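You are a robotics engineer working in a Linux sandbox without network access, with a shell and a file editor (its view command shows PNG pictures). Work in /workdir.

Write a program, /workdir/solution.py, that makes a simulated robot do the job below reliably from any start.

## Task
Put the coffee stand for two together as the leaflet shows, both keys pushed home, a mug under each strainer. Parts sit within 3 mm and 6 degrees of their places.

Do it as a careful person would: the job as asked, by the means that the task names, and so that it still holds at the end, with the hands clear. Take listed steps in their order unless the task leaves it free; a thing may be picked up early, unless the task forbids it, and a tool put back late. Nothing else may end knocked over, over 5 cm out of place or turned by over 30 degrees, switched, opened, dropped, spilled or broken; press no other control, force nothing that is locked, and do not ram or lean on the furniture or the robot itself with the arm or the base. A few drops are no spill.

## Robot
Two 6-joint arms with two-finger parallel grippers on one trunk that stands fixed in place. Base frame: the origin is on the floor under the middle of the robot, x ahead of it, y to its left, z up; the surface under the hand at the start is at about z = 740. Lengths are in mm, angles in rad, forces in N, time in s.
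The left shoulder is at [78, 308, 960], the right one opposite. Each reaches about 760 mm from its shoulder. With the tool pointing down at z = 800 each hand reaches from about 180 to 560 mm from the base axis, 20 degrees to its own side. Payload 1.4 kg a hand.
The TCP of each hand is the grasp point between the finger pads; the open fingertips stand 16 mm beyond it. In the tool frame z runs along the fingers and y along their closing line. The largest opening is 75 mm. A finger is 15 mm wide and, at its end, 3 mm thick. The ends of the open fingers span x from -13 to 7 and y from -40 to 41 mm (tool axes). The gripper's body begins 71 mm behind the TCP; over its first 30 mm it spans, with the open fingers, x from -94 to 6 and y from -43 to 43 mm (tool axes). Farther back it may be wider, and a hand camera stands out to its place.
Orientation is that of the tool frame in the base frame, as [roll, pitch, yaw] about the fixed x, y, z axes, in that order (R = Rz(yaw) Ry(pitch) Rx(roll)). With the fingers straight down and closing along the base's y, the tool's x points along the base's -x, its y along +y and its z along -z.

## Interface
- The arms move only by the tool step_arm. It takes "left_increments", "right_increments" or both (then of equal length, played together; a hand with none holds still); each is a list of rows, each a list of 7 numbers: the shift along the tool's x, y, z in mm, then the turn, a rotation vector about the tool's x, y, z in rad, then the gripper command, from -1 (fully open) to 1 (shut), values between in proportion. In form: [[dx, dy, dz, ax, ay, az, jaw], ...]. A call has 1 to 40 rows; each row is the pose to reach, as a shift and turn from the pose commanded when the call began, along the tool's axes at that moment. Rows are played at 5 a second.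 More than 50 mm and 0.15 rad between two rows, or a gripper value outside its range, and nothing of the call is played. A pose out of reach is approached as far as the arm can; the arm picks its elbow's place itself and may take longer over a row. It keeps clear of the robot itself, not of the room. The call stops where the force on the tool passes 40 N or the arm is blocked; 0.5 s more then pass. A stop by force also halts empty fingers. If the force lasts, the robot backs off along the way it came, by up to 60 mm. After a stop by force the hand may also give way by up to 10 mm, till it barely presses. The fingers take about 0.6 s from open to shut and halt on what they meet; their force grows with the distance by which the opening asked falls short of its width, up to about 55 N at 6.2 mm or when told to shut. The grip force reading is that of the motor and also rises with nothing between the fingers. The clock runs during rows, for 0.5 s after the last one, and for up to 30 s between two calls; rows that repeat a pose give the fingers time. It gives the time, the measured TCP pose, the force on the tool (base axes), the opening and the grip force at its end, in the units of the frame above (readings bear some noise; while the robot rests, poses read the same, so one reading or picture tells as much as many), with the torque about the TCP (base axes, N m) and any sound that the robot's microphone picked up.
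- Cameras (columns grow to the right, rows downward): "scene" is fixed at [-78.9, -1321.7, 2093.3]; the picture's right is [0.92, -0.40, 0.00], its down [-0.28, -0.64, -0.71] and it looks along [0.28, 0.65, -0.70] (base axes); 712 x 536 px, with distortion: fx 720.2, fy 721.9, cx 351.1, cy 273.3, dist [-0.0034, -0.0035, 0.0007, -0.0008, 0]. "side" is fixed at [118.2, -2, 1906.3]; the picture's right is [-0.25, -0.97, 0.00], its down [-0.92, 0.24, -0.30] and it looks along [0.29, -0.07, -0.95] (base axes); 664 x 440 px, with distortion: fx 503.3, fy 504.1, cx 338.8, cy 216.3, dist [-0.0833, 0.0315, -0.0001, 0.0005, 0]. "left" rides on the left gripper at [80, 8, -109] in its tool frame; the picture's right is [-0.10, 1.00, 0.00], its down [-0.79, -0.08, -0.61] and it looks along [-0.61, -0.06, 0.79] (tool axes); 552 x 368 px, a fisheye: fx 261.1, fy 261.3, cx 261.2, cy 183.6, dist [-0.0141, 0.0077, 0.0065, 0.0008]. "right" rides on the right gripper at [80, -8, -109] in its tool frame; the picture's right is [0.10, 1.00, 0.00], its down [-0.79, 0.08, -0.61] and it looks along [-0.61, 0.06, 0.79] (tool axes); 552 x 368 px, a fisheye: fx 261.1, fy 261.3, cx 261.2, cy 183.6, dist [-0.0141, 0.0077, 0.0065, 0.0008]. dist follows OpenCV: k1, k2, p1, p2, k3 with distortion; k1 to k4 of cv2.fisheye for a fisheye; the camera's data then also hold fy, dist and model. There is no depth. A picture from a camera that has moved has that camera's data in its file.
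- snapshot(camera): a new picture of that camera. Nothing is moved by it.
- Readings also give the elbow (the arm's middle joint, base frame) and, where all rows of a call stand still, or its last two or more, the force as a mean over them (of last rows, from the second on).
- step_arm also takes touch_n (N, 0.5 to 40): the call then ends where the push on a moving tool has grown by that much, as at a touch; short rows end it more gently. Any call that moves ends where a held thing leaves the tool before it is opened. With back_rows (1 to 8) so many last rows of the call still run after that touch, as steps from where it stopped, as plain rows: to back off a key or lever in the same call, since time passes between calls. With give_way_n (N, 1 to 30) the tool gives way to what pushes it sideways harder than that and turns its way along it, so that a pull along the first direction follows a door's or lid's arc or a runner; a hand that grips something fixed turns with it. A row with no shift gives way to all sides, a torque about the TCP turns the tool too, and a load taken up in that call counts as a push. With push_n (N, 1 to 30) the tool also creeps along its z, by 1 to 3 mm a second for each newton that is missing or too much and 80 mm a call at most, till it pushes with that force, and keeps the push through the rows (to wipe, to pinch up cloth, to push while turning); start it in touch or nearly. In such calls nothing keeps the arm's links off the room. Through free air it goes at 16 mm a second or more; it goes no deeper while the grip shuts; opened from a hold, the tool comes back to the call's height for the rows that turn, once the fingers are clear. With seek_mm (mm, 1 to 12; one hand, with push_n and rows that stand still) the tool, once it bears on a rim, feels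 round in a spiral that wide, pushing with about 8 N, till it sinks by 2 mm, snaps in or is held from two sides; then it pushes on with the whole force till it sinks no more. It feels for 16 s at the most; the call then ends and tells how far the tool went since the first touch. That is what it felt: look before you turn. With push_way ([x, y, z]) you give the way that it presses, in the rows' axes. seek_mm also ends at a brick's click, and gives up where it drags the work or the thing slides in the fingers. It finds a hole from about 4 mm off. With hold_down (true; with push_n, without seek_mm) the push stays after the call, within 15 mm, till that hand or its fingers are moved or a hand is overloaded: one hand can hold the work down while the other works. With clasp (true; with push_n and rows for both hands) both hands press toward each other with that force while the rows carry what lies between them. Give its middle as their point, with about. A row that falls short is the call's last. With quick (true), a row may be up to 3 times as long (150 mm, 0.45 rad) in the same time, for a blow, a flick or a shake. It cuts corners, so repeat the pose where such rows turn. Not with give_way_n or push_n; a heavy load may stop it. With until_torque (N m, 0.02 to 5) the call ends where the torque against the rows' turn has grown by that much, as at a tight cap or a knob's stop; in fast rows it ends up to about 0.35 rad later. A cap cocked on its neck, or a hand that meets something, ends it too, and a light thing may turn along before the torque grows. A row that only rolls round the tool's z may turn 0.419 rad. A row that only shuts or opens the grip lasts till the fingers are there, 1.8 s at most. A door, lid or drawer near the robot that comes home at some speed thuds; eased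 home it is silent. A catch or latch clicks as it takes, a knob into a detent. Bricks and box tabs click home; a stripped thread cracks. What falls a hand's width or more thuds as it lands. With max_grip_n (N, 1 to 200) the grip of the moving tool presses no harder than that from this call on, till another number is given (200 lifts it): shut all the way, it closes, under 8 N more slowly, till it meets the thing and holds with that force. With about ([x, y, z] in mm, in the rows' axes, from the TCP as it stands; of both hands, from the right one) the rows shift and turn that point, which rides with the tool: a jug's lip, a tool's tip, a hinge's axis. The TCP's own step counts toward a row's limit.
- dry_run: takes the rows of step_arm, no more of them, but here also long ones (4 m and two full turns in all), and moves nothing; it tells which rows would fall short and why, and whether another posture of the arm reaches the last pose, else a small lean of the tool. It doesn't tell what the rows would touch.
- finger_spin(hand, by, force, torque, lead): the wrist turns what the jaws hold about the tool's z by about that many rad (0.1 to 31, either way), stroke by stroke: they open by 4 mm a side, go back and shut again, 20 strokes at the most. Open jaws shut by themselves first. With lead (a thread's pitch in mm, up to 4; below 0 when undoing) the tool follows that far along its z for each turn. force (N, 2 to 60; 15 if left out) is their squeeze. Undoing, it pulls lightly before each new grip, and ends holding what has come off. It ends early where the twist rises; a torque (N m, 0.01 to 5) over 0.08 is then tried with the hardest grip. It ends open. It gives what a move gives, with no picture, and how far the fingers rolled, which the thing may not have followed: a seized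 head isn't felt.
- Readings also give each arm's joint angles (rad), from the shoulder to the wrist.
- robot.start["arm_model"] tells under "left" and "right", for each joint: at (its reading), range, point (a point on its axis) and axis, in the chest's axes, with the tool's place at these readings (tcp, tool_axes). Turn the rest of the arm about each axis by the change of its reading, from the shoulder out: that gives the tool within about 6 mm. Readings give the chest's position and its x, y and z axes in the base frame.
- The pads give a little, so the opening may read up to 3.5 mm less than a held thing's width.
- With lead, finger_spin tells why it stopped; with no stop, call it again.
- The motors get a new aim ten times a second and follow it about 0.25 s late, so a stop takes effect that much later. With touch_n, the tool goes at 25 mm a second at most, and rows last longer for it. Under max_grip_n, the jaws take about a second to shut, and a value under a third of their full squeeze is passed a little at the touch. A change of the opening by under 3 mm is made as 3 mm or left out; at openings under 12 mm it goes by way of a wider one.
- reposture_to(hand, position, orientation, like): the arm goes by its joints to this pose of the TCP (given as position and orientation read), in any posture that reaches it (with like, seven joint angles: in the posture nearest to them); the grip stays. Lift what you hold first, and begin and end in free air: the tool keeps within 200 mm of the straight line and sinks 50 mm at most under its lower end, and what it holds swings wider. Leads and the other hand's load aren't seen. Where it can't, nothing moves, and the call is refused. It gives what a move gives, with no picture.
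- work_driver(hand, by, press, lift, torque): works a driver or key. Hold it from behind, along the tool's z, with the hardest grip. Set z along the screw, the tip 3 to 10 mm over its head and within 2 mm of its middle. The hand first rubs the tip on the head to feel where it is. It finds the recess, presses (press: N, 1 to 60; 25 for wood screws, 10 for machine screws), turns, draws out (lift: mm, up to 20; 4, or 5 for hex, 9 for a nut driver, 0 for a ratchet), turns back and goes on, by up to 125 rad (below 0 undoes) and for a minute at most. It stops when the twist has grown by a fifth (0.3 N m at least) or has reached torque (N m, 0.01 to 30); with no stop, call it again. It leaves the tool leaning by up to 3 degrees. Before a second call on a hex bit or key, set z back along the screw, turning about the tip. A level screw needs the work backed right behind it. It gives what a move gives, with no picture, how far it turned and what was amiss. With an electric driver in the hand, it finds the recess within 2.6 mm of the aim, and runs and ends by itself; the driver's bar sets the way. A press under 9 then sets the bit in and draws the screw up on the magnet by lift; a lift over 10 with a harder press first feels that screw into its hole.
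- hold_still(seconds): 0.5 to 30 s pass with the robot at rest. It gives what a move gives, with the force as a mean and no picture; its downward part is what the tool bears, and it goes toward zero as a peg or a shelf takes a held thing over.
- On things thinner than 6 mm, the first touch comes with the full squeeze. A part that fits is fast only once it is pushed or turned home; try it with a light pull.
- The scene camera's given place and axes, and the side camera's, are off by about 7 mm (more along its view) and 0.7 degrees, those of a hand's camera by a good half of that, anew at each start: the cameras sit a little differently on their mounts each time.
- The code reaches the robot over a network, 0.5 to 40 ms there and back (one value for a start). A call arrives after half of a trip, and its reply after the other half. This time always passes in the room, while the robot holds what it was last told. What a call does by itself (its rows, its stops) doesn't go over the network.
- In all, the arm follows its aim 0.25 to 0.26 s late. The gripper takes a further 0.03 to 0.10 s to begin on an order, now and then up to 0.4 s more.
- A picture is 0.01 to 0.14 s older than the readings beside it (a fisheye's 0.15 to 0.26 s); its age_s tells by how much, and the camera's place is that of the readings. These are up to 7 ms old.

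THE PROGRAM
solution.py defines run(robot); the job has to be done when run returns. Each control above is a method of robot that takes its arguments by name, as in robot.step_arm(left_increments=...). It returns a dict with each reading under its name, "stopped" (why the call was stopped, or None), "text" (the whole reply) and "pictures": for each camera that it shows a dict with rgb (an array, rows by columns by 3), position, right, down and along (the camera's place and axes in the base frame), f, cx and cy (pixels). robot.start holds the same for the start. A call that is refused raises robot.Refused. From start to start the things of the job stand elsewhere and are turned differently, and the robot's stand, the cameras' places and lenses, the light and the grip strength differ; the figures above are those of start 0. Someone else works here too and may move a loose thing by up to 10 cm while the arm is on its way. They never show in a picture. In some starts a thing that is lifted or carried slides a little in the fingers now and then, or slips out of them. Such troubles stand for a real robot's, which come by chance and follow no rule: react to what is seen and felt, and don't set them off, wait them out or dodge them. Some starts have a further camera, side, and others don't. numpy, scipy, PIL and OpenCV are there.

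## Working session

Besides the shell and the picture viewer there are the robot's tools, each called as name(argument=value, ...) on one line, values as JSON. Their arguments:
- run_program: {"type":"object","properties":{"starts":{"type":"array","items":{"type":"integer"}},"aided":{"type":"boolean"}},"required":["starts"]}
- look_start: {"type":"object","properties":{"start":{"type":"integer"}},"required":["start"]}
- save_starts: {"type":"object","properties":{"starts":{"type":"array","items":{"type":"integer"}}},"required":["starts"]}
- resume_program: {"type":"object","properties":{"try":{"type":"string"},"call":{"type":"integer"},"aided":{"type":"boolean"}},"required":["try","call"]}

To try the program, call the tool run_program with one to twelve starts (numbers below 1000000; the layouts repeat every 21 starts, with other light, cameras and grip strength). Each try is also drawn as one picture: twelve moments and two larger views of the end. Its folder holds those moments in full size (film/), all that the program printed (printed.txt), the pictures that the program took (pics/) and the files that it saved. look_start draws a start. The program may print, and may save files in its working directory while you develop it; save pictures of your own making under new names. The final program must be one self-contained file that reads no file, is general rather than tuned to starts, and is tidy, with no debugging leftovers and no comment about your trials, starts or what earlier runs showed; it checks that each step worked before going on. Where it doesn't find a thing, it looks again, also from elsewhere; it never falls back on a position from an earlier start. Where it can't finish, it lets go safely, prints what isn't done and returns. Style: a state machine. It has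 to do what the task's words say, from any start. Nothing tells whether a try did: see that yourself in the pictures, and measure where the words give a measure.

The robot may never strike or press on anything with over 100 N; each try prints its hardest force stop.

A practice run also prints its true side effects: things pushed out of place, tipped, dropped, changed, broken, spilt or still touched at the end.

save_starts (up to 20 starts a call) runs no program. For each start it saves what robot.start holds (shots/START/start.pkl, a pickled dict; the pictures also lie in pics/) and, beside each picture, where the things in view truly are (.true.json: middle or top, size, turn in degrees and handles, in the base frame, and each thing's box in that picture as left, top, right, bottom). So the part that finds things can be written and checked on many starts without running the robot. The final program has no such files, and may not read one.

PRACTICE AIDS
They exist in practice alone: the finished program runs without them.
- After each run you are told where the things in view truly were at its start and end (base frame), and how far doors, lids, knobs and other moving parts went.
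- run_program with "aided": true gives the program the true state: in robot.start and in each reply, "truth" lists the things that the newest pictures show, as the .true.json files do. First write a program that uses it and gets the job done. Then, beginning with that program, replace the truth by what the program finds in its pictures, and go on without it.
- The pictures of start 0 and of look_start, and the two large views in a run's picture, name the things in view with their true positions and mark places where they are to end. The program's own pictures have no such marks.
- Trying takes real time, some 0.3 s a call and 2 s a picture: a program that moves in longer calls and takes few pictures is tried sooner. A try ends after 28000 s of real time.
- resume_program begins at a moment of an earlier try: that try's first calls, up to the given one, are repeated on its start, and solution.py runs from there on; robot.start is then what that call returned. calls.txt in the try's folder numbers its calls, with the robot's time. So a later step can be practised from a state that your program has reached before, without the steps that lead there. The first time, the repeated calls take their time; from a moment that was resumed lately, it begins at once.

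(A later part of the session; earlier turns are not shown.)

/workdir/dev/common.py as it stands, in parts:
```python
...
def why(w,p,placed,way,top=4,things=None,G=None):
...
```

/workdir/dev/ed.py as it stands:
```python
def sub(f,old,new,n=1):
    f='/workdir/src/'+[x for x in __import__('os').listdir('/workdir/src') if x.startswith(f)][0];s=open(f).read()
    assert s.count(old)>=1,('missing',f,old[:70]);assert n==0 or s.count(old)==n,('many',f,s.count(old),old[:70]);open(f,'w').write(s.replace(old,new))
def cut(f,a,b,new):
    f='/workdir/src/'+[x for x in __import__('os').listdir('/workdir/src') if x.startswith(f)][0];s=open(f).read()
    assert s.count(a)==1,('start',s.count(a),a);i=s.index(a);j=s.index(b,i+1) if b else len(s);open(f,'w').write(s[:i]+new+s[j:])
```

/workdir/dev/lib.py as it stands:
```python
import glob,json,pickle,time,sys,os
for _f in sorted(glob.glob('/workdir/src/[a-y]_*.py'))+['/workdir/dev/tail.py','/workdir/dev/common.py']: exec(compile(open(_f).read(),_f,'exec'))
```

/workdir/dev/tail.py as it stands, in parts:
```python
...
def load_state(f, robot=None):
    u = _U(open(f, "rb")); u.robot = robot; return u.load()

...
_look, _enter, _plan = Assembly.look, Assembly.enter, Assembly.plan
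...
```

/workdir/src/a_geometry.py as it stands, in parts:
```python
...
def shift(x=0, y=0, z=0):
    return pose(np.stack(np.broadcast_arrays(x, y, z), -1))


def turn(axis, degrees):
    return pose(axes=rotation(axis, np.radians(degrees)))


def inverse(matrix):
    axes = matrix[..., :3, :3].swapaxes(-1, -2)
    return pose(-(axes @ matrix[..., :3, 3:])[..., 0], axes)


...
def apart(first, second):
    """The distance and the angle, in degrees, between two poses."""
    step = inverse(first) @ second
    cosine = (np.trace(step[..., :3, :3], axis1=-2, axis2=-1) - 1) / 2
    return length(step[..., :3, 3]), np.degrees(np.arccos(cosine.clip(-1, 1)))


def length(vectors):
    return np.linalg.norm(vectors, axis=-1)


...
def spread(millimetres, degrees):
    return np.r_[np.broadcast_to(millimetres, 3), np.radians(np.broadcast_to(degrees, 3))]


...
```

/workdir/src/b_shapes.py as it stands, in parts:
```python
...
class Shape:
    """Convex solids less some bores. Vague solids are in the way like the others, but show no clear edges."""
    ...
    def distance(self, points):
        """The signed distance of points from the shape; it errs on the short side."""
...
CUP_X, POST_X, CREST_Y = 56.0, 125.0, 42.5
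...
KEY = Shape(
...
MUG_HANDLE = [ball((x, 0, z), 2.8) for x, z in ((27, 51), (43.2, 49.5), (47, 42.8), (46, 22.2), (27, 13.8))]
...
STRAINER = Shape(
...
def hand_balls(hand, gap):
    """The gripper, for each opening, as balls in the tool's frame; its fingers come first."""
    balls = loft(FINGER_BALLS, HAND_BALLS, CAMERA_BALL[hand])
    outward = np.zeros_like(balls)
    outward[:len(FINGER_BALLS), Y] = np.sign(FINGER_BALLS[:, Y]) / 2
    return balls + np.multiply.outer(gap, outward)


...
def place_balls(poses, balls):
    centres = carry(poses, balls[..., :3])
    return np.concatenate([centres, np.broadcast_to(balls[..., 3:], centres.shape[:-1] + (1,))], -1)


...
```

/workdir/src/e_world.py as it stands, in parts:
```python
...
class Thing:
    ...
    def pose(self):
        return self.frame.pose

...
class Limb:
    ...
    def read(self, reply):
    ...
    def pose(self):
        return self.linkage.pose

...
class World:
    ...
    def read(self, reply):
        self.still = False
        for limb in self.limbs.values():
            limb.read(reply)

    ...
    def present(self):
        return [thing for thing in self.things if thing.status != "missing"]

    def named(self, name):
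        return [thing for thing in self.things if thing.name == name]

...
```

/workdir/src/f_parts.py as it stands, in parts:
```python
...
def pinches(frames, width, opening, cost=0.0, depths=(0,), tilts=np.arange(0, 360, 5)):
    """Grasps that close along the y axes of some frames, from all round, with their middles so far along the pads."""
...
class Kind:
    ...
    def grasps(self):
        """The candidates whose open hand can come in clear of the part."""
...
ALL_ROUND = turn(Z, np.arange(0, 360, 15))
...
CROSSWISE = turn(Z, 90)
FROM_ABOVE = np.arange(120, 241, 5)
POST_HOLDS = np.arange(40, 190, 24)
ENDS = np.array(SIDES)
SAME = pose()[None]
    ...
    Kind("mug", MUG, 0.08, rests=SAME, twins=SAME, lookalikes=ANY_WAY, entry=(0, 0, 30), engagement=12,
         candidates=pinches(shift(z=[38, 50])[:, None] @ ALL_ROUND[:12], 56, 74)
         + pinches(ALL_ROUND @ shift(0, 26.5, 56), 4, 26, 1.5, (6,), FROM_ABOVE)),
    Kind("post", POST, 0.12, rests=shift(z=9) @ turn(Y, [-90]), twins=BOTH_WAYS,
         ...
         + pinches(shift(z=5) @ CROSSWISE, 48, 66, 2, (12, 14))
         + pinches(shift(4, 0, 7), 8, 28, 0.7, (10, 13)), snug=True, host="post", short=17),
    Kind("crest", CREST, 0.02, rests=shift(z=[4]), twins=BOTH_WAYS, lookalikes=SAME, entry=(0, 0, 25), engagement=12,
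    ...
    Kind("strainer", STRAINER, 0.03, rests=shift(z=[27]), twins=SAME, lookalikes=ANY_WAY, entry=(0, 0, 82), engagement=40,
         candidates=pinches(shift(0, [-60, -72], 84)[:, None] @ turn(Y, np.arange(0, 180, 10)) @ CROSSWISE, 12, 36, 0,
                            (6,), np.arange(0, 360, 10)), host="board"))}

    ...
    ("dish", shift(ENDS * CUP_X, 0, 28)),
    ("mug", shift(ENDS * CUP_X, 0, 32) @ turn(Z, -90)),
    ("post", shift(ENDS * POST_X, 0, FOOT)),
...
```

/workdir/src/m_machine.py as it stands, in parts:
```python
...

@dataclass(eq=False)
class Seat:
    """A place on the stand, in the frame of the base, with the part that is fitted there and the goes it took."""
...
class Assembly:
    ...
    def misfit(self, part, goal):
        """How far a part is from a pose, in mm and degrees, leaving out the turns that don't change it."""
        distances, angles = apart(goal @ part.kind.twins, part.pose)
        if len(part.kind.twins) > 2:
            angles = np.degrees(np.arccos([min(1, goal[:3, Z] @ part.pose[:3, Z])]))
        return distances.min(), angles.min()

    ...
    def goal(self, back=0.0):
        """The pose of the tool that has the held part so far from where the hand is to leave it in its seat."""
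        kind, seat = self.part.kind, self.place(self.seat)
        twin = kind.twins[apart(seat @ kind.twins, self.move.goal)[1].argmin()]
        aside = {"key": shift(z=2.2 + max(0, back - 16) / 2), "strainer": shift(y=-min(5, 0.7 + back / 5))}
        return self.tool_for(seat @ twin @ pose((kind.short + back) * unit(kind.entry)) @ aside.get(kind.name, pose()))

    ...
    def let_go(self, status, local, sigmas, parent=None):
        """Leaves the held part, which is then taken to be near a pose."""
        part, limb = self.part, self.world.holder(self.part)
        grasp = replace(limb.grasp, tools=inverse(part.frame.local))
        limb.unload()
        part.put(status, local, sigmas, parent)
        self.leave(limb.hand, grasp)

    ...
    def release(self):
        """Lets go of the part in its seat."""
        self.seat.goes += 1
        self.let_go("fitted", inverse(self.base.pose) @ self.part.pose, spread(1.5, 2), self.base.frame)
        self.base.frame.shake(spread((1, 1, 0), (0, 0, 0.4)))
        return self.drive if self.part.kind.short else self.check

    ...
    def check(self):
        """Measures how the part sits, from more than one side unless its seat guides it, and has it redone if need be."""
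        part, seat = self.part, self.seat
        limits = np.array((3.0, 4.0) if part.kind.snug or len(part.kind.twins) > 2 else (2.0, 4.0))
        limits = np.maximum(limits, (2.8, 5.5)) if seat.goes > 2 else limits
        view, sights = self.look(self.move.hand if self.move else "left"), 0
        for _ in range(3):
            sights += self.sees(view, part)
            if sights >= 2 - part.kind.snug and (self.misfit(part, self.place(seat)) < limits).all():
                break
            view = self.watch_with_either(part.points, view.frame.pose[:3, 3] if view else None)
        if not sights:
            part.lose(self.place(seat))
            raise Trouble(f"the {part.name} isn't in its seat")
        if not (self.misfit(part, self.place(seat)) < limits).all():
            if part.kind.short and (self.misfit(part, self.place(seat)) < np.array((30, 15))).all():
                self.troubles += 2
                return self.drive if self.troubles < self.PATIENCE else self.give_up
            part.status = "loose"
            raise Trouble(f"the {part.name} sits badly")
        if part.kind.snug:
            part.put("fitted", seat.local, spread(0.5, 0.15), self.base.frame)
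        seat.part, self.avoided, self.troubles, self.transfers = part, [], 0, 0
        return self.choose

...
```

```bash
cd /workdir; export OMP_NUM_THREADS=1; for s in 0 3 5 7 9 14 15 18 20; do echo "== $s"; grep -n "TROUBLE the mug\|STATE.* choose mug\|STATE.* release mug" runs/017_start$s/log.txt | while IFS=: read n rest; do echo "$rest" | cut -c1-50; case "$rest" in *release*) ;; *) head -$n runs/017_start$s/log.txt | tail -4 | grep "mug\|TRUTH" | grep -v "^LOOK\|^STATE\|^TROU" | sed -E 's/ +/ /g' | cut -c1-100;; esac; done; done 2>&1 | grep -v "STATE.*release" | head -120
```

```text
== 0
TROUBLE the mug sits badly
 mug fitted in base [-57.8 1.1 32.9 -0.6 0.1 -87.8] sd [0.22 0.22 0.21 0.16 0.16 0.19]
 TRUTH [-57. -10. 63.] yaw -87.0 tilt 0 est-truth [-0.1 0.7 1.2] base [495.0, -50.0] -90.0
STATE #361 t=412 real=610 choose mug
 TRUTH [-57. -10. 63.] yaw -87.0 tilt 0 est-truth [-0.1 0.7 1.2] base [495.0, -50.0] -90.0
STATE #370 t=433 real=634 choose mug
 mug loose in base [-57.7 1.1 32.9 -0.4 0.1 -87.7] sd [0.19 0.19 0.2 0.15 0.15 0.17]
 TRUTH [-57. -10. 63.] yaw -87.0 tilt 0 est-truth [-0.1 0.6 1.2] base [495.0, -50.0] -90.0
TROUBLE the mug sits badly
 mug fitted in base [-54.3 1.2 33. 0.5 -0.3 -90.8] sd [0.19 0.22 0.22 0.17 0.14 0.18]
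 TRUTH [-55. -10. 63.] yaw -91.0 tilt 0 est-truth [0.2 0.5 1.2] base [495.0, -50.0] -90.0
STATE #569 t=619 real=896 choose mug
 TRUTH [-55. -10. 63.] yaw -91.0 tilt 0 est-truth [0.2 0.5 1.2] base [495.0, -50.0] -90.0
STATE #576 t=636 real=911 choose mug
 mug loose in base [-54.5 1.1 33. 0.4 -0.3 -90.7] sd [0.16 0.2 0.21 0.14 0.13 0.16]
 TRUTH [-55. -10. 63.] yaw -91.0 tilt 0 est-truth [0.2 0.4 1.2] base [495.0, -50.0] -90.0
STATE #730 t=775 real=1113 choose mug
 mug fitted in base [-55.8 1.5 33.4 1. 0.4 -89.8] sd [0.29 0.32 0.25 0.21 0.21 0.32]
 TRUTH [-56. -10. 63.] yaw -89.0 tilt 0 est-truth [-0. 0.3 1.5] base [495.0, -50.0] -90.0
STATE #810 t=883 real=1242 choose mug
 mug fitted in base [ 56.4 0.9 32.9 -0. -0.4 -91. ] sd [0.32 0.32 0.3 0.27 0.28 0.29]
 TRUTH [ 56. -10. 63.] yaw -91.0 tilt 0 est-truth [0.1 0.4 1.2] base [495.0, -50.0] -90.0
== 3
TROUBLE the mug sits badly
 mug fitted in base [-55.3 2. 32.7 0.1 0.2 -89.4] sd [0.23 0.22 0.2 0.16 0.16 0.2 ]
 TRUTH [-55. -9. 63.] yaw -89.0 tilt 0 est-truth [-0.2 0.3 1. ] base [495.0, -100.0] -90.0
STATE #311 t=396 real=539 choose mug
 TRUTH [-55. -9. 63.] yaw -89.0 tilt 0 est-truth [-0.2 0.3 1. ] base [495.0, -100.0] -90.0
STATE #317 t=408 real=551 choose mug
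 mug loose in base [-55.3 2. 32.7 0.1 0.2 -89.5] sd [0.2 0.21 0.19 0.15 0.15 0.18]
 TRUTH [-55. -9. 63.] yaw -89.0 tilt 0 est-truth [-0.2 0.3 1. ] base [495.0, -100.0] -90.0
STATE #498 t=570 real=817 choose mug
 mug fitted in base [-55.1 1. 32.8 0.7 -0.3 -88.6] sd [0.29 0.32 0.26 0.21 0.2 0.29]
 TRUTH [-55. -10. 63.] yaw -88.0 tilt 0 est-truth [-0.2 0.2 1. ] base [495.0, -100.0] -90.0
STATE #677 t=732 real=1058 choose mug
 mug fitted in base [ 55.9 -0.7 33.6 -1.1 -1.2 -89.7] sd [0.32 0.29 0.27 0.23 0.22 0.25]
 TRUTH [ 56. -11. 63.] yaw -90.0 tilt 0 est-truth [-0.1 0.4 2.1] base [495.0, -100.0] -90.0
== 5
TROUBLE the mug isn't where it was
 mug loose in base [ 90.5 -243.9 0.9 -0.3 0.2 51.7] sd [0.6 0.56 0.46 0.17 0.17 0.29]
 TRUTH [ 98. -235. 31.] yaw 51.0 tilt 0 est-truth [-0.8 -0.4 1.1] base [495.0, -200.0] -90.0
STATE #203 t=284 real=403 choose mug
 TRUTH [ 98. -235. 31.] yaw 51.0 tilt 0 est-truth [-0.8 -0.4 1.1] base [495.0, -200.0] -90.0
STATE #209 t=298 real=419 choose mug
 mug loose in base [ 90.2 -243.9 0.9 -0.2 0.3 51.8] sd [0.45 0.41 0.43 0.15 0.15 0.24]
 TRUTH [ 98. -235. 31.] yaw 51.0 tilt 0 est-truth [-1.1 -0.3 1.1] base [495.0, -200.0] -90.0
STATE #288 t=390 real=539 choose mug
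 mug fitted in base [ 56.5 -0.1 33. -0.4 -0.2 -90. ] sd [0.27 0.37 0.32 0.25 0.22 0.34]
 TRUTH [ 57. -11. 63.] yaw -91.0 tilt 0 est-truth [-0.4 0.5 1.3] base [495.0, -200.0] -90.0
TROUBLE the mug doesn't go into its seat
TROUBLE the mug sits badly
 mug fitted in base [-58.3 2. 33.5 -0.4 0.6 -88.3] sd [0.19 0.25 0.2 0.17 0.15 0.24]
 TRUTH [-57. -9. 63.] yaw -88.0 tilt 0 est-truth [-0.7 0.3 1.7] base [495.0, -200.0] -90.0
STATE #673 t=734 real=1079 choose mug
 TRUTH [-57. -9. 63.] yaw -88.0 tilt 0 est-truth [-0.7 0.3 1.7] base [495.0, -200.0] -90.0
STATE #679 t=746 real=1090 choose mug
 mug loose in base [-58.2 2. 33.4 -0.2 0.5 -88.3] sd [0.17 0.21 0.2 0.15 0.14 0.2 ]
 TRUTH [-57. -9. 63.] yaw -88.0 tilt 0 est-truth [-0.6 0.3 1.6] base [495.0, -200.0] -90.0
STATE #902 t=942 real=1359 choose mug
 mug fitted in base [-55.5 0.3 33.1 0.2 -0.1 -89.2] sd [0.34 0.28 0.3 0.22 0.23 0.26]
 TRUTH [-56. -11. 63.] yaw -89.0 tilt 0 est-truth [0.5 0.6 1.3] base [495.0, -200.0] -90.0
== 7
STATE #316 t=386 real=540 choose mug
 mug fitted in base [ 55. -0.7 32.6 -0. -0.7 -89.7] sd [0.31 0.32 0.29 0.22 0.23 0.28]
 TRUTH [ 55. -11. 63.] yaw -90.0 tilt 0 est-truth [-0.2 -0.1 0.9] base [445.0, 100.0] -90.0
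STATE #506 t=582 real=815 choose mug
 mug fitted in base [-56.7 1.1 33. 0.1 -0.5 -88.6] sd [0.3 0.32 0.26 0.21 0.21 0.27]
 TRUTH [-56. -10. 63.] yaw -88.0 tilt 0 est-truth [-0.6 0.6 1.3] base [445.0, 100.0] -90.0
== 9
STATE #272 t=336 real=476 choose mug
 mug fitted in base [ 56.1 0.8 32.9 -0.2 -0.1 -90.6] sd [0.3 0.34 0.32 0.24 0.24 0.29]
 TRUTH [ 56. -10. 63.] yaw -90.0 tilt 0 est-truth [-0. 0.3 1.2] base [445.0, 50.0] -90.0
STATE #500 t=547 real=787 choose mug
 mug fitted in base [-56.9 -0.4 33.5 -1.1 0.2 -89.8] sd [0.25 0.39 0.28 0.26 0.21 0.4 ]
 TRUTH [-57. -11. 63.] yaw -90.0 tilt 0 est-truth [0.6 0.2 1.8] base [445.0, 50.0] -90.0
== 14
STATE #357 t=439 real=595 choose mug
 mug fitted in base [ 55.6 0.3 33. 0.1 0.1 -90.3] sd [0.36 0.29 0.33 0.21 0.22 0.26]
 TRUTH [ 56. -11. 63.] yaw -90.0 tilt 0 est-truth [-0.4 0.5 1.3] base [445.0, 0.0] -90.0
TROUBLE the mug isn't where it was
 mug loose in base [335.5 199.6 -0. -0.6 -1. 105.9] sd [1.27 1. 0.74 0.26 0.25 0.63]
 TRUTH [342. 207. 31.] yaw 46.0 tilt 0 est-truth [-10. 2.6 0.2] base [445.0, 0.0] -90.0
STATE #362 t=450 real=607 choose mug
 TRUTH [342. 207. 31.] yaw 46.0 tilt 0 est-truth [-10. 2.6 0.2] base [445.0, 0.0] -90.0
STATE #368 t=462 real=619 choose mug
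 mug loose in base [334.4 200.1 -0. 0.2 0. 46.9] sd [0.52 0.92 0.95 0.26 0.28 0.39]
 TRUTH [342. 207. 31.] yaw 46.0 tilt 0 est-truth [-0.3 0.7 0.2] base [445.0, 0.0] -90.0
TROUBLE the mug has left the fingers
STATE #434 t=544 real=715 choose mug
STATE #441 t=558 real=728 choose mug
 mug loose in base [ 116.6 -137.9 -0.2 -0. -0.2 -159.2] sd [0.39 0.4 0.44 0.17 0.17 0.33]
 TRUTH [ 107. -142. 31.] yaw -158.0 tilt 0 est-truth [-0.4 0.4 0. ] base [445.0, 0.0] -90.0
STATE #590 t=708 real=926 choose mug
 mug fitted in base [-54.8 -0.4 32.2 -0.6 -1.4 -88.8] sd [0.35 0.29 0.29 0.23 0.24 0.25]
 TRUTH [-55. -10. 63.] yaw -89.0 tilt 0 est-truth [ 0.2 -0.3 0.7] base [445.0, 0.0] -90.0
== 15
STATE #349 t=462 real=627 choose mug
 mug fitted in base [ 57.1 0.3 32.4 0.1 -0.1 -89.5] sd [0.44 0.34 0.28 0.3 0.32 0.28]
 TRUTH [ 57. -10. 63.] yaw -89.0 tilt 0 est-truth [ 0.1 -0.3 0.7] base [495.0, 0.0] -90.0
STATE #427 t=546 real=738 choose mug
 mug fitted in base [-57. 0.1 33.3 0. 1.1 -89.4] sd [0.28 0.33 0.28 0.23 0.22 0.32]
 TRUTH [-57. -11. 63.] yaw -88.0 tilt 0 est-truth [0.4 0.1 1.4] base [495.0, 0.0] -90.0
== 18
STATE #443 t=550 real=742 choose mug
 mug fitted in base [ 55.7 0.9 32.7 0.1 -0.2 -90.5] sd [0.31 0.26 0.32 0.2 0.21 0.24]
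 TRUTH [ 56. -10. 63.] yaw -90.0 tilt 0 est-truth [-0.5 0.3 1. ] base [495.0, 0.0] -90.0
STATE #446 t=557 real=749 choose mug
PLAN mug 0.2s None
STATE #451 t=566 real=759 choose mug
 mug loose in base [279.1 149.8 -0.5 0.1 -0.2 35.4] sd [0.3 0.56 0.27 0.12 0.12 0.25]
 TRUTH [287. 155. 31.] yaw 35.0 tilt 0 est-truth [ 0.7 0.9 -0.2] base [495.0, 0.0] -90.0
STATE #454 t=573 real=766 choose mug
PLAN mug 0.2s None
STATE #459 t=581 real=774 choose mug
 mug loose in base [279. 150.1 -0.5 0.1 -0.2 35.5] sd [0.28 0.47 0.27 0.11 0.12 0.21]
 TRUTH [287. 155. 31.] yaw 35.0 tilt 0 est-truth [ 0.5 1.2 -0.2] base [495.0, 0.0] -90.0
== 20
STATE #286 t=355 real=511 choose mug
 mug fitted in base [ 56.9 -0.7 33. -0.2 0. -90.8] sd [0.27 0.33 0.3 0.21 0.21 0.31]
```

```bash
cd /workdir; export OMP_NUM_THREADS=1; cat > tmp/e.py <<'EOF'
exec(open('/workdir/dev/ed.py').read())
sub('f','''@dataclass(eq=False)
class Kind:''','''def keeping_off(shape, least, grasps):
    """Those grasps in which the shut hand leaves a shape at least so much room."""
    balls = place_balls(grasps.tools, hand_balls("left", grasps.widths))
    return grasps[(shape.distance(balls[..., :3]) - balls[..., 3]).min(1) > least]


@dataclass(eq=False)
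class Kind:''')
sub('f','''         candidates=pinches(shift(z=[38, 50])[:, None] @ ALL_ROUND[:12], 56, 74)
         + pinches(ALL_ROUND @ shift(0, 26.5, 56), 4, 26, 1.5, (6,), FROM_ABOVE)),''','''         candidates=keeping_off(Shape("blue", MUG_HANDLE), 4, pinches(shift(z=[38, 50])[:, None] @ ALL_ROUND[:12], 56, 74)
                                + pinches(ALL_ROUND @ shift(0, 26.5, 56), 4, 26, 1.5, (6,), FROM_ABOVE))),''')
sub('f','''         + pinches(shift(4, 0, 7), 8, 28, 0.7, (10, 13)), snug''','''         + keeping_off(KEY, -1, pinches(shift(4, 0, 7), 8, 28, 0.7, (10, 13))), snug''')
sub('f','''         candidates=pinches(shift(0, [-60, -72], 84)[:, None] @ turn(Y, np.arange(0, 180, 10)) @ CROSSWISE, 12, 36, 0,
                            (6,), np.arange(0, 360, 10)), host="board"))}''','''         candidates=keeping_off(STRAINER, -1, pinches(GRIP_HOLDS, 12, 36, 0, (6,), np.arange(0, 360, 10))), host="board"))}''')
sub('f','''ENDS = np''','''GRIP_HOLDS = shift(0, [-60, -72], 84)[:, None] @ turn(Y, np.arange(0, 180, 10)) @ CROSSWISE
ENDS = np''')
sub('m','''        self.let_go("fitted", inverse(self.base.pose) @ self.part.pose, spread(1.5, 2), self.base.frame)''','''        play = spread(1.5, (2, 2, 2 if self.part.kind.snug else 5))
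        self.let_go("fitted", inverse(self.base.pose) @ self.part.pose, play, self.base.frame)''')
sub('m','''        distances, angles = apart(goal @ part.kind.twins, part.pose)
        if len(part.kind.twins) > 2:
            angles = np.degrees(np.arccos([min(1, goal[:3, Z] @ part.pose[:3, Z])]))
        return distances.min(), angles.min()''','''        angle = apart(goal @ part.kind.twins, part.pose)[1].min()
        if len(part.kind.twins) > 2:
            angle = np.degrees(np.arccos(min(1, goal[:3, Z] @ part.pose[:3, Z])))
        return length((part.pose - goal)[:3, 3] * [1, 1, 0.7]), angle''')
sub('m','''else (2.0, 4.0))''','''else (2.3, 4.2))''')
sub('f','shift(ENDS * CUP_X, 0, 32) @','shift(ENDS * CUP_X, 0, 32.5) @')
EOF
python3 tmp/e.py; grep -n "MUG_HANDLE" -B1 -A2 src/b_shapes.py; cat dev/t_why.py; cat dev/t_dry.py
```

```text
188-DISH = Shape("clay", [loft(circle(33.6, 0), circle(35, 16))], [Bore(circle(31.5, 16), (0, 0, -12), through=False)])
189:MUG_HANDLE = [ball((x, 0, z), 2.8) for x, z in ((27, 51), (43.2, 49.5), (47, 42.8), (46, 22.2), (27, 13.8))]
190-MUG = Shape(
191-    "blue", [loft(circle(27.7, 0.5), circle(27.7, 60)), loft(*map(circle, (28.1, 28.4, 28, 27.1), (59.8, 60.6, 61.4, 62))),
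192:             *map(loft, MUG_HANDLE, MUG_HANDLE[1:])],
193-    [Bore(circle(25, 62), (0, 0, -59), through=False)])
194-STRAINER = Shape(
exec(open('/workdir/dev/lib.py').read())
np.set_printoptions(precision=2,suppress=True,linewidth=200)
for a in sys.argv[1:]:
    i,name,what=a.split(':');w,B=true_world(int(i));seats=advance(w,B,name);print('==',a,'base',B[:2,3])
    for p,s in zip(w.named(name),seats):
        if what=='take': print(' at',p.pose[:3,3].round(),'yaw',np.degrees(np.arctan2(p.pose[1,0],p.pose[0,0])).round());why(w,p,p.pose,(0,0,w.lift(p)),2)
        else:
            for t in p.kind.twins[:2]: g=s@t@pose(p.kind.short*unit(p.kind.entry));print(' seat',g[:3,3].round());why(w,p,g,g[:3,:3]@p.kind.entry,2)
# t_dry.py [starts] : the state machine on an exact fake robot, looks stubbed; FROM=name starts at that step
exec(open('/workdir/dev/lib.py').read())
from types import SimpleNamespace as NS
Assembly.enter,Assembly.plan=_enter,_plan
class Fake:
    class Refused(Exception): pass
    def __init__(s,start): s.start=start;s.r={k:v for k,v in start.items() if k!='pictures'};s.n=0;s.width={h:0 for h in HANDS}
    def step_arm(s,**k):
        h='left' if 'left_increments' in k else 'right';rows=np.array(k[h+'_increments']);s.n+=1
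        P=from_twist(np.r_[np.zeros((1,6)),rows[:,:6]]);d,a=apart(P[:-1],P[1:]);assert len(rows)<=40 and d.max()<50 and a.max()<8.6,(len(rows),d.max(),a.max())
        T=pose(s.r[h+'_position'],Rotation.from_euler('xyz',s.r[h+'_orientation']).as_matrix())@P[-1]
        s.r[h+'_position']=T[:3,3];s.r[h+'_orientation']=Rotation.from_matrix(T[:3,:3]).as_euler('xyz')
        s.r[h+'_finger_gap']=max((1-rows[-1,6])*37.5,s.width[h]);return dict(s.r,stopped=None,text='')
def look(m,camera,fingers=False):
    m.robot.looks+=1;return NS(fits={t:NS(quality=.8) for t in m.world.present()},frame=m.world.cameras[camera],fisheye=camera in HANDS)
def press(a,goal,way,point,*x,**k): a.glide(goal);a.settle(goal,.1);return 0
_ci=Assembly.close_in
def close_in(m,hand,grasp,target): m.robot.width[hand]=0;_ci(m,hand,grasp,target);m.robot.width[hand]=29 if m.part.status=='fitted' else grasp.widths-.5
def enter(m,state):
    n=state.__name__
    if n in ('fetch','hand_over','set_down','drive','inspect','recover','give_up') : m.txt+=' '+(f'{m.part.name}:{m.move.hand[0]}{m.move.grasp.widths:.0f}({m.move.cost:.0f})' if n=='fetch' else n)
    try: return state()
    except Trouble as e: m.txt+=f' [{n}: {e}]';raise
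Assembly.look,Arm.press,Assembly.close_in,Assembly.enter,Assembly.PATIENCE=look,press,close_in,enter,6
_travel=Arm.travel
def travel(a,goal,scene):
    try: _travel(a,goal,scene)
    except Trouble:
        if os.environ.get('WHY'):
            L=a.limb.linkage;q,room=L.reach(goal);out=f'{a.hand} room {room:.2f}'
            for nm,ang in (('from',L.true_angles),('to',q)):
                Bs=place_balls(L.stance,arm_balls(a.hand,ang,a.limb.hand_and_load()));C=scene.clearance(Bs);b=C.argmin();nh=len(hand_balls(a.hand,0.));nl=len(a.limb.hand_and_load())
                d={t.name:t.shape.distance(carry(inverse(t.pose),Bs[b:b+1,:3]))[0] for t in a.world.present() if t is not a.limb.held};d['table']=Bs[b,2]-TABLE;d['trunk']=TRUNK.distance(Bs[b:b+1,:3])[0];d['arm']=(length(scene.balls[:,:3]-Bs[b,:3])-scene.balls[:,3]).min()
                out+=f" | {nm} {forward(a.hand,ang)[0][:3,3].round()} J{np.degrees(ang).round()} {C[b]:.1f} {'load' if nh<=b<nl else ballname(b if b<nh else b-nl+nh,len(C)-nl+nh)}/{min(d,key=d.get)}"
            print(out,file=sys.stderr)
        raise
Arm.travel=travel
import io,contextlib
for i in (map(int,sys.argv[1:]) if sys.argv[1:] else range(20)):
    t0=time.time();s=pickle.load(open(f'/workdir/shots/{i}/start.pkl','rb'));r=Fake(s);r.looks=0;m=Assembly(r);w,B=true_world(i);m.txt=''
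    m.world=w;m.base=w.named('base')[0];m.arms={h:Arm(r,w,h) for h in HANDS}
    for t in w.things: t.confirmed=True
    for seat in m.seats if os.environ.get('FROM') else ():
        if seat.kind.name==os.environ['FROM']: break
        seat.part=next(t for t in w.named(seat.kind.name) if t.status=='loose');seat.part.put('fitted',seat.local,spread(.3,.1),m.base.frame)
    o=io.StringIO()
    try:
        with contextlib.redirect_stdout(o): m.run(m.choose)
    except Exception: m.txt+='\n'+traceback.format_exc()[-700:]
    print(i,f'{time.time()-t0:.0f}s {r.n}c {r.looks}l',m.txt,'|',[l for l in o.getvalue().splitlines() if not l.startswith('Trouble')] or '',flush=True)
```

```bash
cd /workdir; export OMP_NUM_THREADS=1; sed -n 40,75p dev/common.py; cat > tmp/t.py <<'EOF'
exec(open('/workdir/dev/lib.py').read())
np.set_printoptions(precision=2,suppress=True,linewidth=200)
f=sorted(glob.glob('/workdir/runs/017_start18/ck/0451_choose.pkl'))[0]
m,st=load_state(f);w=m.world
for t in w.present(): print(t.name,t.status,t.pose[:3,3].round(),np.degrees(np.arctan2(t.pose[1,0],t.pose[0,0])).round())
p=[t for t in w.named('mug') if t.status=='loose'][0]
why(w,p,p.pose,(0,0,24),3)
print(w.limbs['right'].linkage.foot.pose[:3,3], np.degrees(w.belief.mean[w.limbs['right'].linkage.offset]))
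print(_plan(m,p))
EOF
python3 tmp/t.py; ls runs/017_start18/film | head -20
```

```text
    q=carry(inverse(B),np.c_[PLAN.reshape(-1,2),np.zeros(PLAN.size//2)]);w.table=((abs(q[:,0])<700)&(q[:,1]>-350)&(q[:,1]<500)).reshape(PLAN.shape[:2]).astype('uint8')
    return w,B
def tooltxt(w,hand,T):
    a,r=w.limbs[hand].linkage.reach(T);return f'p{np.degrees(np.arccos(-T[2,2])):.0f}r{r:.2f}'
def ballname(b,n):
    nf=len(FINGER_BALLS)
    return 'fing%.0f'%FINGER_BALLS[b,2] if b<nf else 'palm' if b<nf+12 else 'motor' if b<nf+15 else 'stalk' if b<nf+19 else 'cam' if b==nf+19 else 'upper' if b<n-10 else 'fore' if b<n-3 else 'wrist'
def why(w,p,placed,way,top=4,things=None,G=None):
    G=G or p.kind.grasps;things=things or [t for t in w.present() if t is not p];sc=Scene(things);out=[]
    for hand in HANDS:
        L=w.limbs[hand].linkage;st=[(0,0),(1,0),(.4,0)]
        T=np.array([pose(s*np.array(way,float))@placed@G.tools@shift(z=-b) for s,b in st]);A,R=L.reach(T)
        ok=np.flatnonzero(R.min(0)>0.05)
        if not len(ok): print('   ',hand,'no IK, best room %.2f'%R.min(0).max(),R[:,R.min(0).argmax()]);continue
        Bs=np.array([place_balls(L.stance,arm_balls(hand,A[k,ok],hand_balls(hand,(G.widths if s else G.openings)[ok]))) for k,(s,b) in enumerate(st)])
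        C=sc.clearance(Bs);C[...,:len(FINGER_BALLS)]-=1.5;C[...,len(FINGER_BALLS):]-=6
        for j in np.argsort(-C.min((0,2)))[:top]:
            k,b=np.unravel_index(C[:,j].argmin(),C[:,j].shape);ball=Bs[k,j,b]
            d={t.name:t.shape.distance(carry(inverse(t.pose),ball[None,:3]))[0] for t in things};d['table']=ball[2]-TABLE;d['trunk']=TRUNK.distance(ball[None,:3])[0]
            print('   ',hand,len(ok),'w%.0f'%G.widths[ok[j]],'tcp',G.tools[ok[j],:3,3].round(),'z',T[0,ok[j],:3,2].round(2),'J',np.degrees(A[0,ok[j]]).round(),'room %.2f'%R[:,ok[j]].min(),'clear %.1f'%C[k,j,b],st[k],ballname(b,C.shape[-1]),min(d,key=d.get))
def advance(w,B,upto):
    for name,seats in STEPS:
        if name==upto: return B@seats
        if name in os.environ.get('SKIP',''): continue
        for p,s in zip(w.named(name),B@seats): p.put('fitted',s,spread(.3,.1))
def calls(f):
    f=open(f,'rb')
    while True:
        try: yield pickle.load(f)
        except EOFError: return
def rundir(a):
    r=str(a).split('_');return glob.glob(f'/workdir/runs/{int(r[0]):03d}_start{r[1] if len(r)>1 else "*"}')[0]
def at_look(run,n):
    d=rundir(run);m,cam=load_state(next(f for f in (f'{d}/ck/look{n:04d}.pkl',f'{d}/ck/look{n+1:04d}.pkl') if os.path.exists(f)));pic=pickle.load(open(f'{d}/ck/pic{n:04d}.pkl','rb'))
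    for k,name,a,r in calls(d+'/calls.pkl'):
        if k==n-1 and cam in HANDS and name=='step_arm': m.world.read(r)
base fixed [502.   3. 741.] -89.0
leaflet fixed [780. -93. 745.] 80.0
board loose [660.   9. 752.] -90.0
post loose [437. 297. 749.] -74.0
post loose [437. 208. 749.] 74.0
mug loose [ 655. -274.  741.] -54.0
mug fitted [503. -53. 773.] -180.0
crest loose [582. 385. 744.] -179.0
dish fitted [502.  59. 768.] -104.0
dish fitted [504. -54. 768.] 47.0
key loose [358. 453. 740.] -157.0
key loose [331. 149. 740.] -129.0
strainer loose [ 473. -423.  765.] 2.0
strainer loose [ 569. -421.  767.] 2.0
battens fixed [502.   3. 741.] -89.0
rack fixed [ 520. -422.  739.] 1.0
holder fixed [582. 385. 740.] -180.0
    left no IK, best room -1.16 [-1.16 -1.08 -1.13]
    right 169 w56 tcp [-0. -0. 49.] z [ 0.9  -0.14 -0.42] J [  6.  55.  97. -36. -13.   6.] room 0.96 clear -4.3 (0, 0) cam table
    right 169 w56 tcp [-1. -0. 49.] z [ 0.83 -0.37 -0.42] J [ 10.  57.  92. -29. -30.  16.] room 0.99 clear -4.4 (0, 0) cam table
    right 169 w56 tcp [-1. -1. 37.] z [ 0.86 -0.13 -0.49] J [  6.  56.  93. -28. -13.   7.] room 1.08 clear -5.9 (1, 0) wrist leaflet
[  54.36 -301.98  964.62] [ 0.1  -0.13  0.35 -3.51  1.35 -1.22]
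None
00_0s.png
01_29s.png
02_58s.png
03_92s.png
04_118s.png
05_159s.png
06_208s.png
07_256s.png
08_324s.png
09_401s.png
10_500s.png
11_589s.png
```

```bash
cd /workdir; export OMP_NUM_THREADS=1; sed -n 60,264p src/b_shapes.py; python3 - <<'EOF'
import cv2
im=cv2.imread('/workdir/runs/017_start18/ov/0454.jpg') if __import__('os').path.exists('/workdir/runs/017_start18/ov/0454.jpg') else None
import glob;print(sorted(glob.glob('/workdir/runs/017_start18/ov/04[45]*')))
cv2.imwrite('/workdir/tmp/a.png',im)
EOF
```

```text
        for index, corners in enumerate(self.solids):
            hull = ConvexHull(corners)
            for face, neighbours in enumerate(hull.neighbors):
                for corner, other in enumerate(neighbours):
                    normals = hull.equations[[face, other], :3]
                    if other > face and normals[0] @ normals[1] < 0.99999:
                        yield *corners[np.delete(hull.simplices[face], corner)], *normals, index
        for bore in self.bores:
            for rim, normal in bore.rims:
                for start, end in zip(rim, np.roll(rim, 1, 0)):
                    yield start, end, normal, unit(np.cross(normal, start - end)) * np.sign(
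                        np.cross(normal, start - end) @ (rim.mean(0) - start)), 0

    @cached_property
    def frame_work(self):
        """Points about 1.5 mm apart along all edges, each with its step, its two normals and its solid."""
        rows = []
        for start, end, first, second, solid in self.creases():
            count = max(1, round(length(end - start) / 1.5))
            step = (end - start) / count
            rows += [np.r_[start + (k + 0.5) * step, step, first, second, solid] for k in range(count)]
        rows = np.array(rows)
        for a, b in ((0.3, -0.15), (-0.15, 0.3)):
            rows = rows[self.distance(rows[:, :3] + a * rows[:, 6:9] + b * rows[:, 9:12]) > 0.05]
        return rows

    @cached_property
    def edges(self):
        return Edges(*np.hsplit(self.frame_work[self.frame_work[:, 12] < self.clear, :12], 4))

    @cached_property
    def skin(self):
        """Balls of no size, about 12 mm apart, that stand for the shape in tests for collisions."""
        lattice = np.stack(grid(*[np.linspace(a, b, int((b - a) / 14) + 2) for a, b in zip(self.low, self.high)]), 1)
        points = loft(self.corners, self.frame_work[:, :3], lattice[self.distance(lattice) < 0.1])
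        points = points[np.unique(np.round(points / 12), axis=0, return_index=True)[1]]
        return np.c_[points, np.zeros(len(points))]

    @cached_property
    def body(self):
        """Some points inside the first solid, whose colour the shape goes by."""
        points = RANDOM.uniform(self.solids[0].min(0), self.solids[0].max(0), (2000, 3))
        return points[self.distance(points) < -0.5][:40]

    def distance(self, points):
        """The signed distance of points from the shape; it errs on the short side."""
        def beyond(planes):
            return (points @ planes[:, :3].T + planes[:, 3]).max(-1)

        result = np.min([beyond(planes) for planes in self.faces], 0)
        for bore in self.bores:
            result = np.maximum(result, -beyond(bore.faces))
        return result

    def hides(self, eye, points, swell):
        """Which points the shape, grown by swell, hides from the eye."""
        def passage(planes, growth):
            speed = (points - eye) @ planes[:, :3].T
            share = (growth - planes[:, :3] @ eye - planes[:, 3]) / np.where(speed == 0, 1e-12, speed)
            return np.where(speed < 0, share, 0).max(1), np.where(speed >= 0, share, 1).min(1)

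        hidden = np.zeros(len(points), bool)
        gaps = [passage(bore.faces, -swell) for bore in self.bores]
        for planes in self.faces:
            enters, leaves = passage(planes, swell)
            blocked = enters < leaves
            for opens, closes in gaps:
                blocked &= (opens > enters) | (closes < leaves)
            hidden |= blocked
        return hidden


@dataclass
class Edges:
    points: np.ndarray
    steps: np.ndarray
    first: np.ndarray
    second: np.ndarray

    def __getitem__(self, chosen):
        return Edges(*(values[chosen] for values in vars(self).values()))

    def __len__(self):
        return len(self.points)

    def moved(self, by):
        axes = by[:3, :3].T
        return Edges(carry(by, self.points), self.steps @ axes, self.first @ axes, self.second @ axes)

    @staticmethod
    def joined(parts):
        return Edges(*map(np.concatenate, zip(*[vars(part).values() for part in parts])))


# Colours against the table's, in logarithms (brightness, red to green, green to blue): in glare, in shade, scatter.
COLOURS = {
    "table": ((0.5, -0.05, -0.08), (-0.9, 0.09, 0.13), 0.03),
    "teak": ((-0.1, 0.14, -0.1), (-1.0, 0.34, 0.25), 0.045),
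    "rosewood": ((-0.3, 0.1, -0.29), (-1.0, 0.55, -0.16), 0.05),
    "ebony": ((-0.7, 0.02, -0.26), (-1.6, 0.15, -0.08), 0.06),
    "clay": ((-0.1, 0.2, -0.15), (-1.1, 0.68, 0.4), 0.1),
    "red": ((-0.2, 0.65, -0.1), (-0.6, 1.15, 0.65), 0.16),
    "blue": ((-0.3, -0.2, -0.58), (-0.7, -0.7, -1.0), 0.1),
    "white": ((0.8, -0.17, -0.32), (-0.1, -0.12, -0.24), 0.04),
    "grey": ((-0.6, -0.18, -0.34), (-1.8, -0.17, -0.33), 0.04),
}

SIDES = (-1, 1)
CUP_X, POST_X, CREST_Y = 56.0, 125.0, 42.5
BASE = Shape(
    "rosewood", [box((-155, 155), (-70, 70), (0, 33))],
    [Bore(circle(36.5, 33, side * CUP_X), (0, 0, -5), through=False) for side in SIDES]
    + [Bore(oblong(6.3, 15.4, 33, side * POST_X), (0, 0, -21), through=False) for side in SIDES])
BOARD = Shape(
    "teak", [box((-105, 105), (-55, 55), (0, 14)), box((-158, 158), (-26, 26), (0, 14))],
    [Bore(circle(37, 14, side * CUP_X), (0, 0, -14)) for side in SIDES]
    + [Bore(oblong(6.5, 15.5, 14, side * POST_X), (0, 0, -14)) for side in SIDES]
    + [Bore(oblong(10.5, 4.3, 14, 0, CREST_Y), (0, 0, -14))])
POST = Shape(
    "teak", [box((-9, 9), (-25, 25), (20, 195)), loft(oblong(5, 14, 0), oblong(6, 15, 1.7), oblong(6, 15, 20)),
             loft(oblong(6, 15, 195), oblong(6, 15, 231), oblong(4.2, 13, 234))],
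    [Bore(np.array([[6, -4.3, 209], [6, 4.3, 209], [6, 4.3, 223], [6, -4.3, 223]]), (-12, 0, 0))])
KEY = Shape(
    "ebony", [box((-24, -6), (-9, 9), (0, 20)),
              loft(box((-6, 15.5), (-4, 4), (0, 12)), box([24], (-2.2, 2.2), (0, 7.3)))])
CREST = Shape(
    "red", [loft(*[box((-x, x), (-4, 4), [z]) for x, z in ((40, 12), (40, 37.5), (26, 56.3), (1, 64))]),
            loft(oblong(8.8, 3, 0), oblong(10, 4, 1.5), oblong(10, 4, 12))])
DISH = Shape("clay", [loft(circle(33.6, 0), circle(35, 16))], [Bore(circle(31.5, 16), (0, 0, -12), through=False)])
MUG_HANDLE = [ball((x, 0, z), 2.8) for x, z in ((27, 51), (43.2, 49.5), (47, 42.8), (46, 22.2), (27, 13.8))]
MUG = Shape(
    "blue", [loft(circle(27.7, 0.5), circle(27.7, 60)), loft(*map(circle, (28.1, 28.4, 28, 27.1), (59.8, 60.6, 61.4, 62))),
             *map(loft, MUG_HANDLE, MUG_HANDLE[1:])],
    [Bore(circle(25, 62), (0, 0, -59), through=False)])
STRAINER = Shape(
    "white", [loft(circle(42, 70), circle(42, 74)), rod((0, -52, 84), (0, -86, 84), 6, 16)],
    [Bore(circle(31.6, 74), (0, 0, -4), through=False)],
    [loft(*[circle(r, z, corners=20) for r, z in ((33, 70), (25.5, 27), (10.5, 0))])])
RACK = Shape(
    "table", [], [Bore(circle(37, 97, side * 47.5), (0, 0, -12)) for side in SIDES],
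    [box((-98, 98), (-47, 47), (85, 97)), box((-98, -86), (-47, 47), (0, 85)), box((86, 98), (-47, 47), (0, 85))])
HOLDER = Shape("table", [], [], [box((-45, 45), (5, 15), (0, 20)), box((-45, 45), (-15, -5), (0, 20)),
                                 box((-56, 56), (-15, 15), (0, 3.5))])
BATTENS = Shape("table", [], [], [box(x, (105, 205), (0, 11.5)) for x in ((-105, -95), (-18, 18), (95, 105))])
LEAFLET = Shape("white", [carry(turn(X, 60), box((-210, 210), (0, 297), (-2, 0)))])
TRUNK = Shape("grey", [], [], [box((-80, 165), (-425, 425), (790, 875)), rod((-50, 0, 865), (-50, 0, 1900), 45),
                               *[rod(waist - [0, 0, 95], waist + [0, 0, 30], 55) for waist in WAIST.values()]])

# A finger as cross-sections along the tool's z: z, its span in x, and its span outward from the pad.
FINGER = np.array([[15.9, -5.1, 5.5, 0.5, 3.3], [9, -9.5, 6.3, 0.1, 4.2], [0, -18.8, 5.9, 0.5, 5.7],
                   [-18, -32.8, 7, 1.1, 9.1], [-38, -50.6, 6.9, 2.3, 18], [-50, -70, 7, 3, 22.7],
                   [-62, -90, 7, 2, 24.5]])
FINGERS = [Shape("grey", [loft(*[box(row[1:3], side * row[3:], row[:1]) for row in FINGER[k:k + 2]])
                          for k in range(len(FINGER) - 1)]) for side in SIDES]
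PALM = Shape("grey", [box((-94, 8), (-50, 50), (-95, -57))])


def string(start, end, radius, count):
    """Balls (x, y, z, radius) in a row."""
    centres = np.linspace(start, end, count, axis=-2)
    return np.concatenate([centres, np.full(centres.shape[:-1] + (1,), float(radius))], -1)


def finger_balls(side):
    rows = []
    for z, count in ((14.5, 3), (9, 4), (2, 4), (-7, 4), (-18, 4), (-32, 4), (-46, 4), (-62, 4)):
        low, high, thick = (np.interp(-z, -FINGER[:, 0], FINGER[:, k]) for k in (1, 2, 4))
        radius, low, high = thick / 2, min(low, -7), max(high, 7)
        rows.append(string([low + radius, side * radius, z], [high - radius, side * radius, z], radius, count))
    return loft(*rows)


FINGER_BALLS = loft(*map(finger_balls, SIDES))
HAND_BALLS = loft(
    *[string([x, -28, -86], [x, 28, -86], 17, 4) for x in (-78, -44, -10)],
    string([-44, 0, -112], [-44, 0, -170], 33, 3), string([0, 0, -115], [60, 0, -117], 8, 4))
CAMERA_BALL = {"left": [86, 8, -117, 18], "right": [86, -8, -117, 18]}


def hand_balls(hand, gap):
    """The gripper, for each opening, as balls in the tool's frame; its fingers come first."""
    balls = loft(FINGER_BALLS, HAND_BALLS, CAMERA_BALL[hand])
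    outward = np.zeros_like(balls)
    outward[:len(FINGER_BALLS), Y] = np.sign(FINGER_BALLS[:, Y]) / 2
    return balls + np.multiply.outer(gap, outward)


def link_balls(points, directions):
    """The arm from its shoulder to its wrist as balls, given the joints' points and axes."""
    shoulder, elbow, pitch, wrist = np.moveaxis(points[..., 1:5, :], -2, 0)
    across, up = directions[..., 1, :], directions[..., 4, :]
    knuckle = elbow + 0.057 * (pitch - elbow) + 0.231 * np.cross(pitch - elbow, across)
    return np.concatenate([string(0.35 * shoulder + 0.65 * elbow, elbow, 42, 4), string(knuckle, pitch, 37, 7),
                           string(wrist, wrist + 70 * up, 40, 3)], -2)


def place_balls(poses, balls):
    centres = carry(poses, balls[..., :3])
    return np.concatenate([centres, np.broadcast_to(balls[..., 3:], centres.shape[:-1] + (1,))], -1)


def arm_balls(hand, angles, in_hand):
    """The balls that ride with the tool, then those of the links, at these joint angles."""
    tool, points, directions = forward(hand, angles)
    return np.concatenate([place_balls(tool, in_hand), link_balls(points, directions)], -2)
['/workdir/runs/017_start18/ov/0443.jpg', '/workdir/runs/017_start18/ov/0446.jpg', '/workdir/runs/017_start18/ov/0447.jpg', '/workdir/runs/017_start18/ov/0451.jpg', '/workdir/runs/017_start18/ov/0454.jpg', '/workdir/runs/017_start18/ov/0455.jpg', '/workdir/runs/017_start18/ov/0459.jpg']
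```

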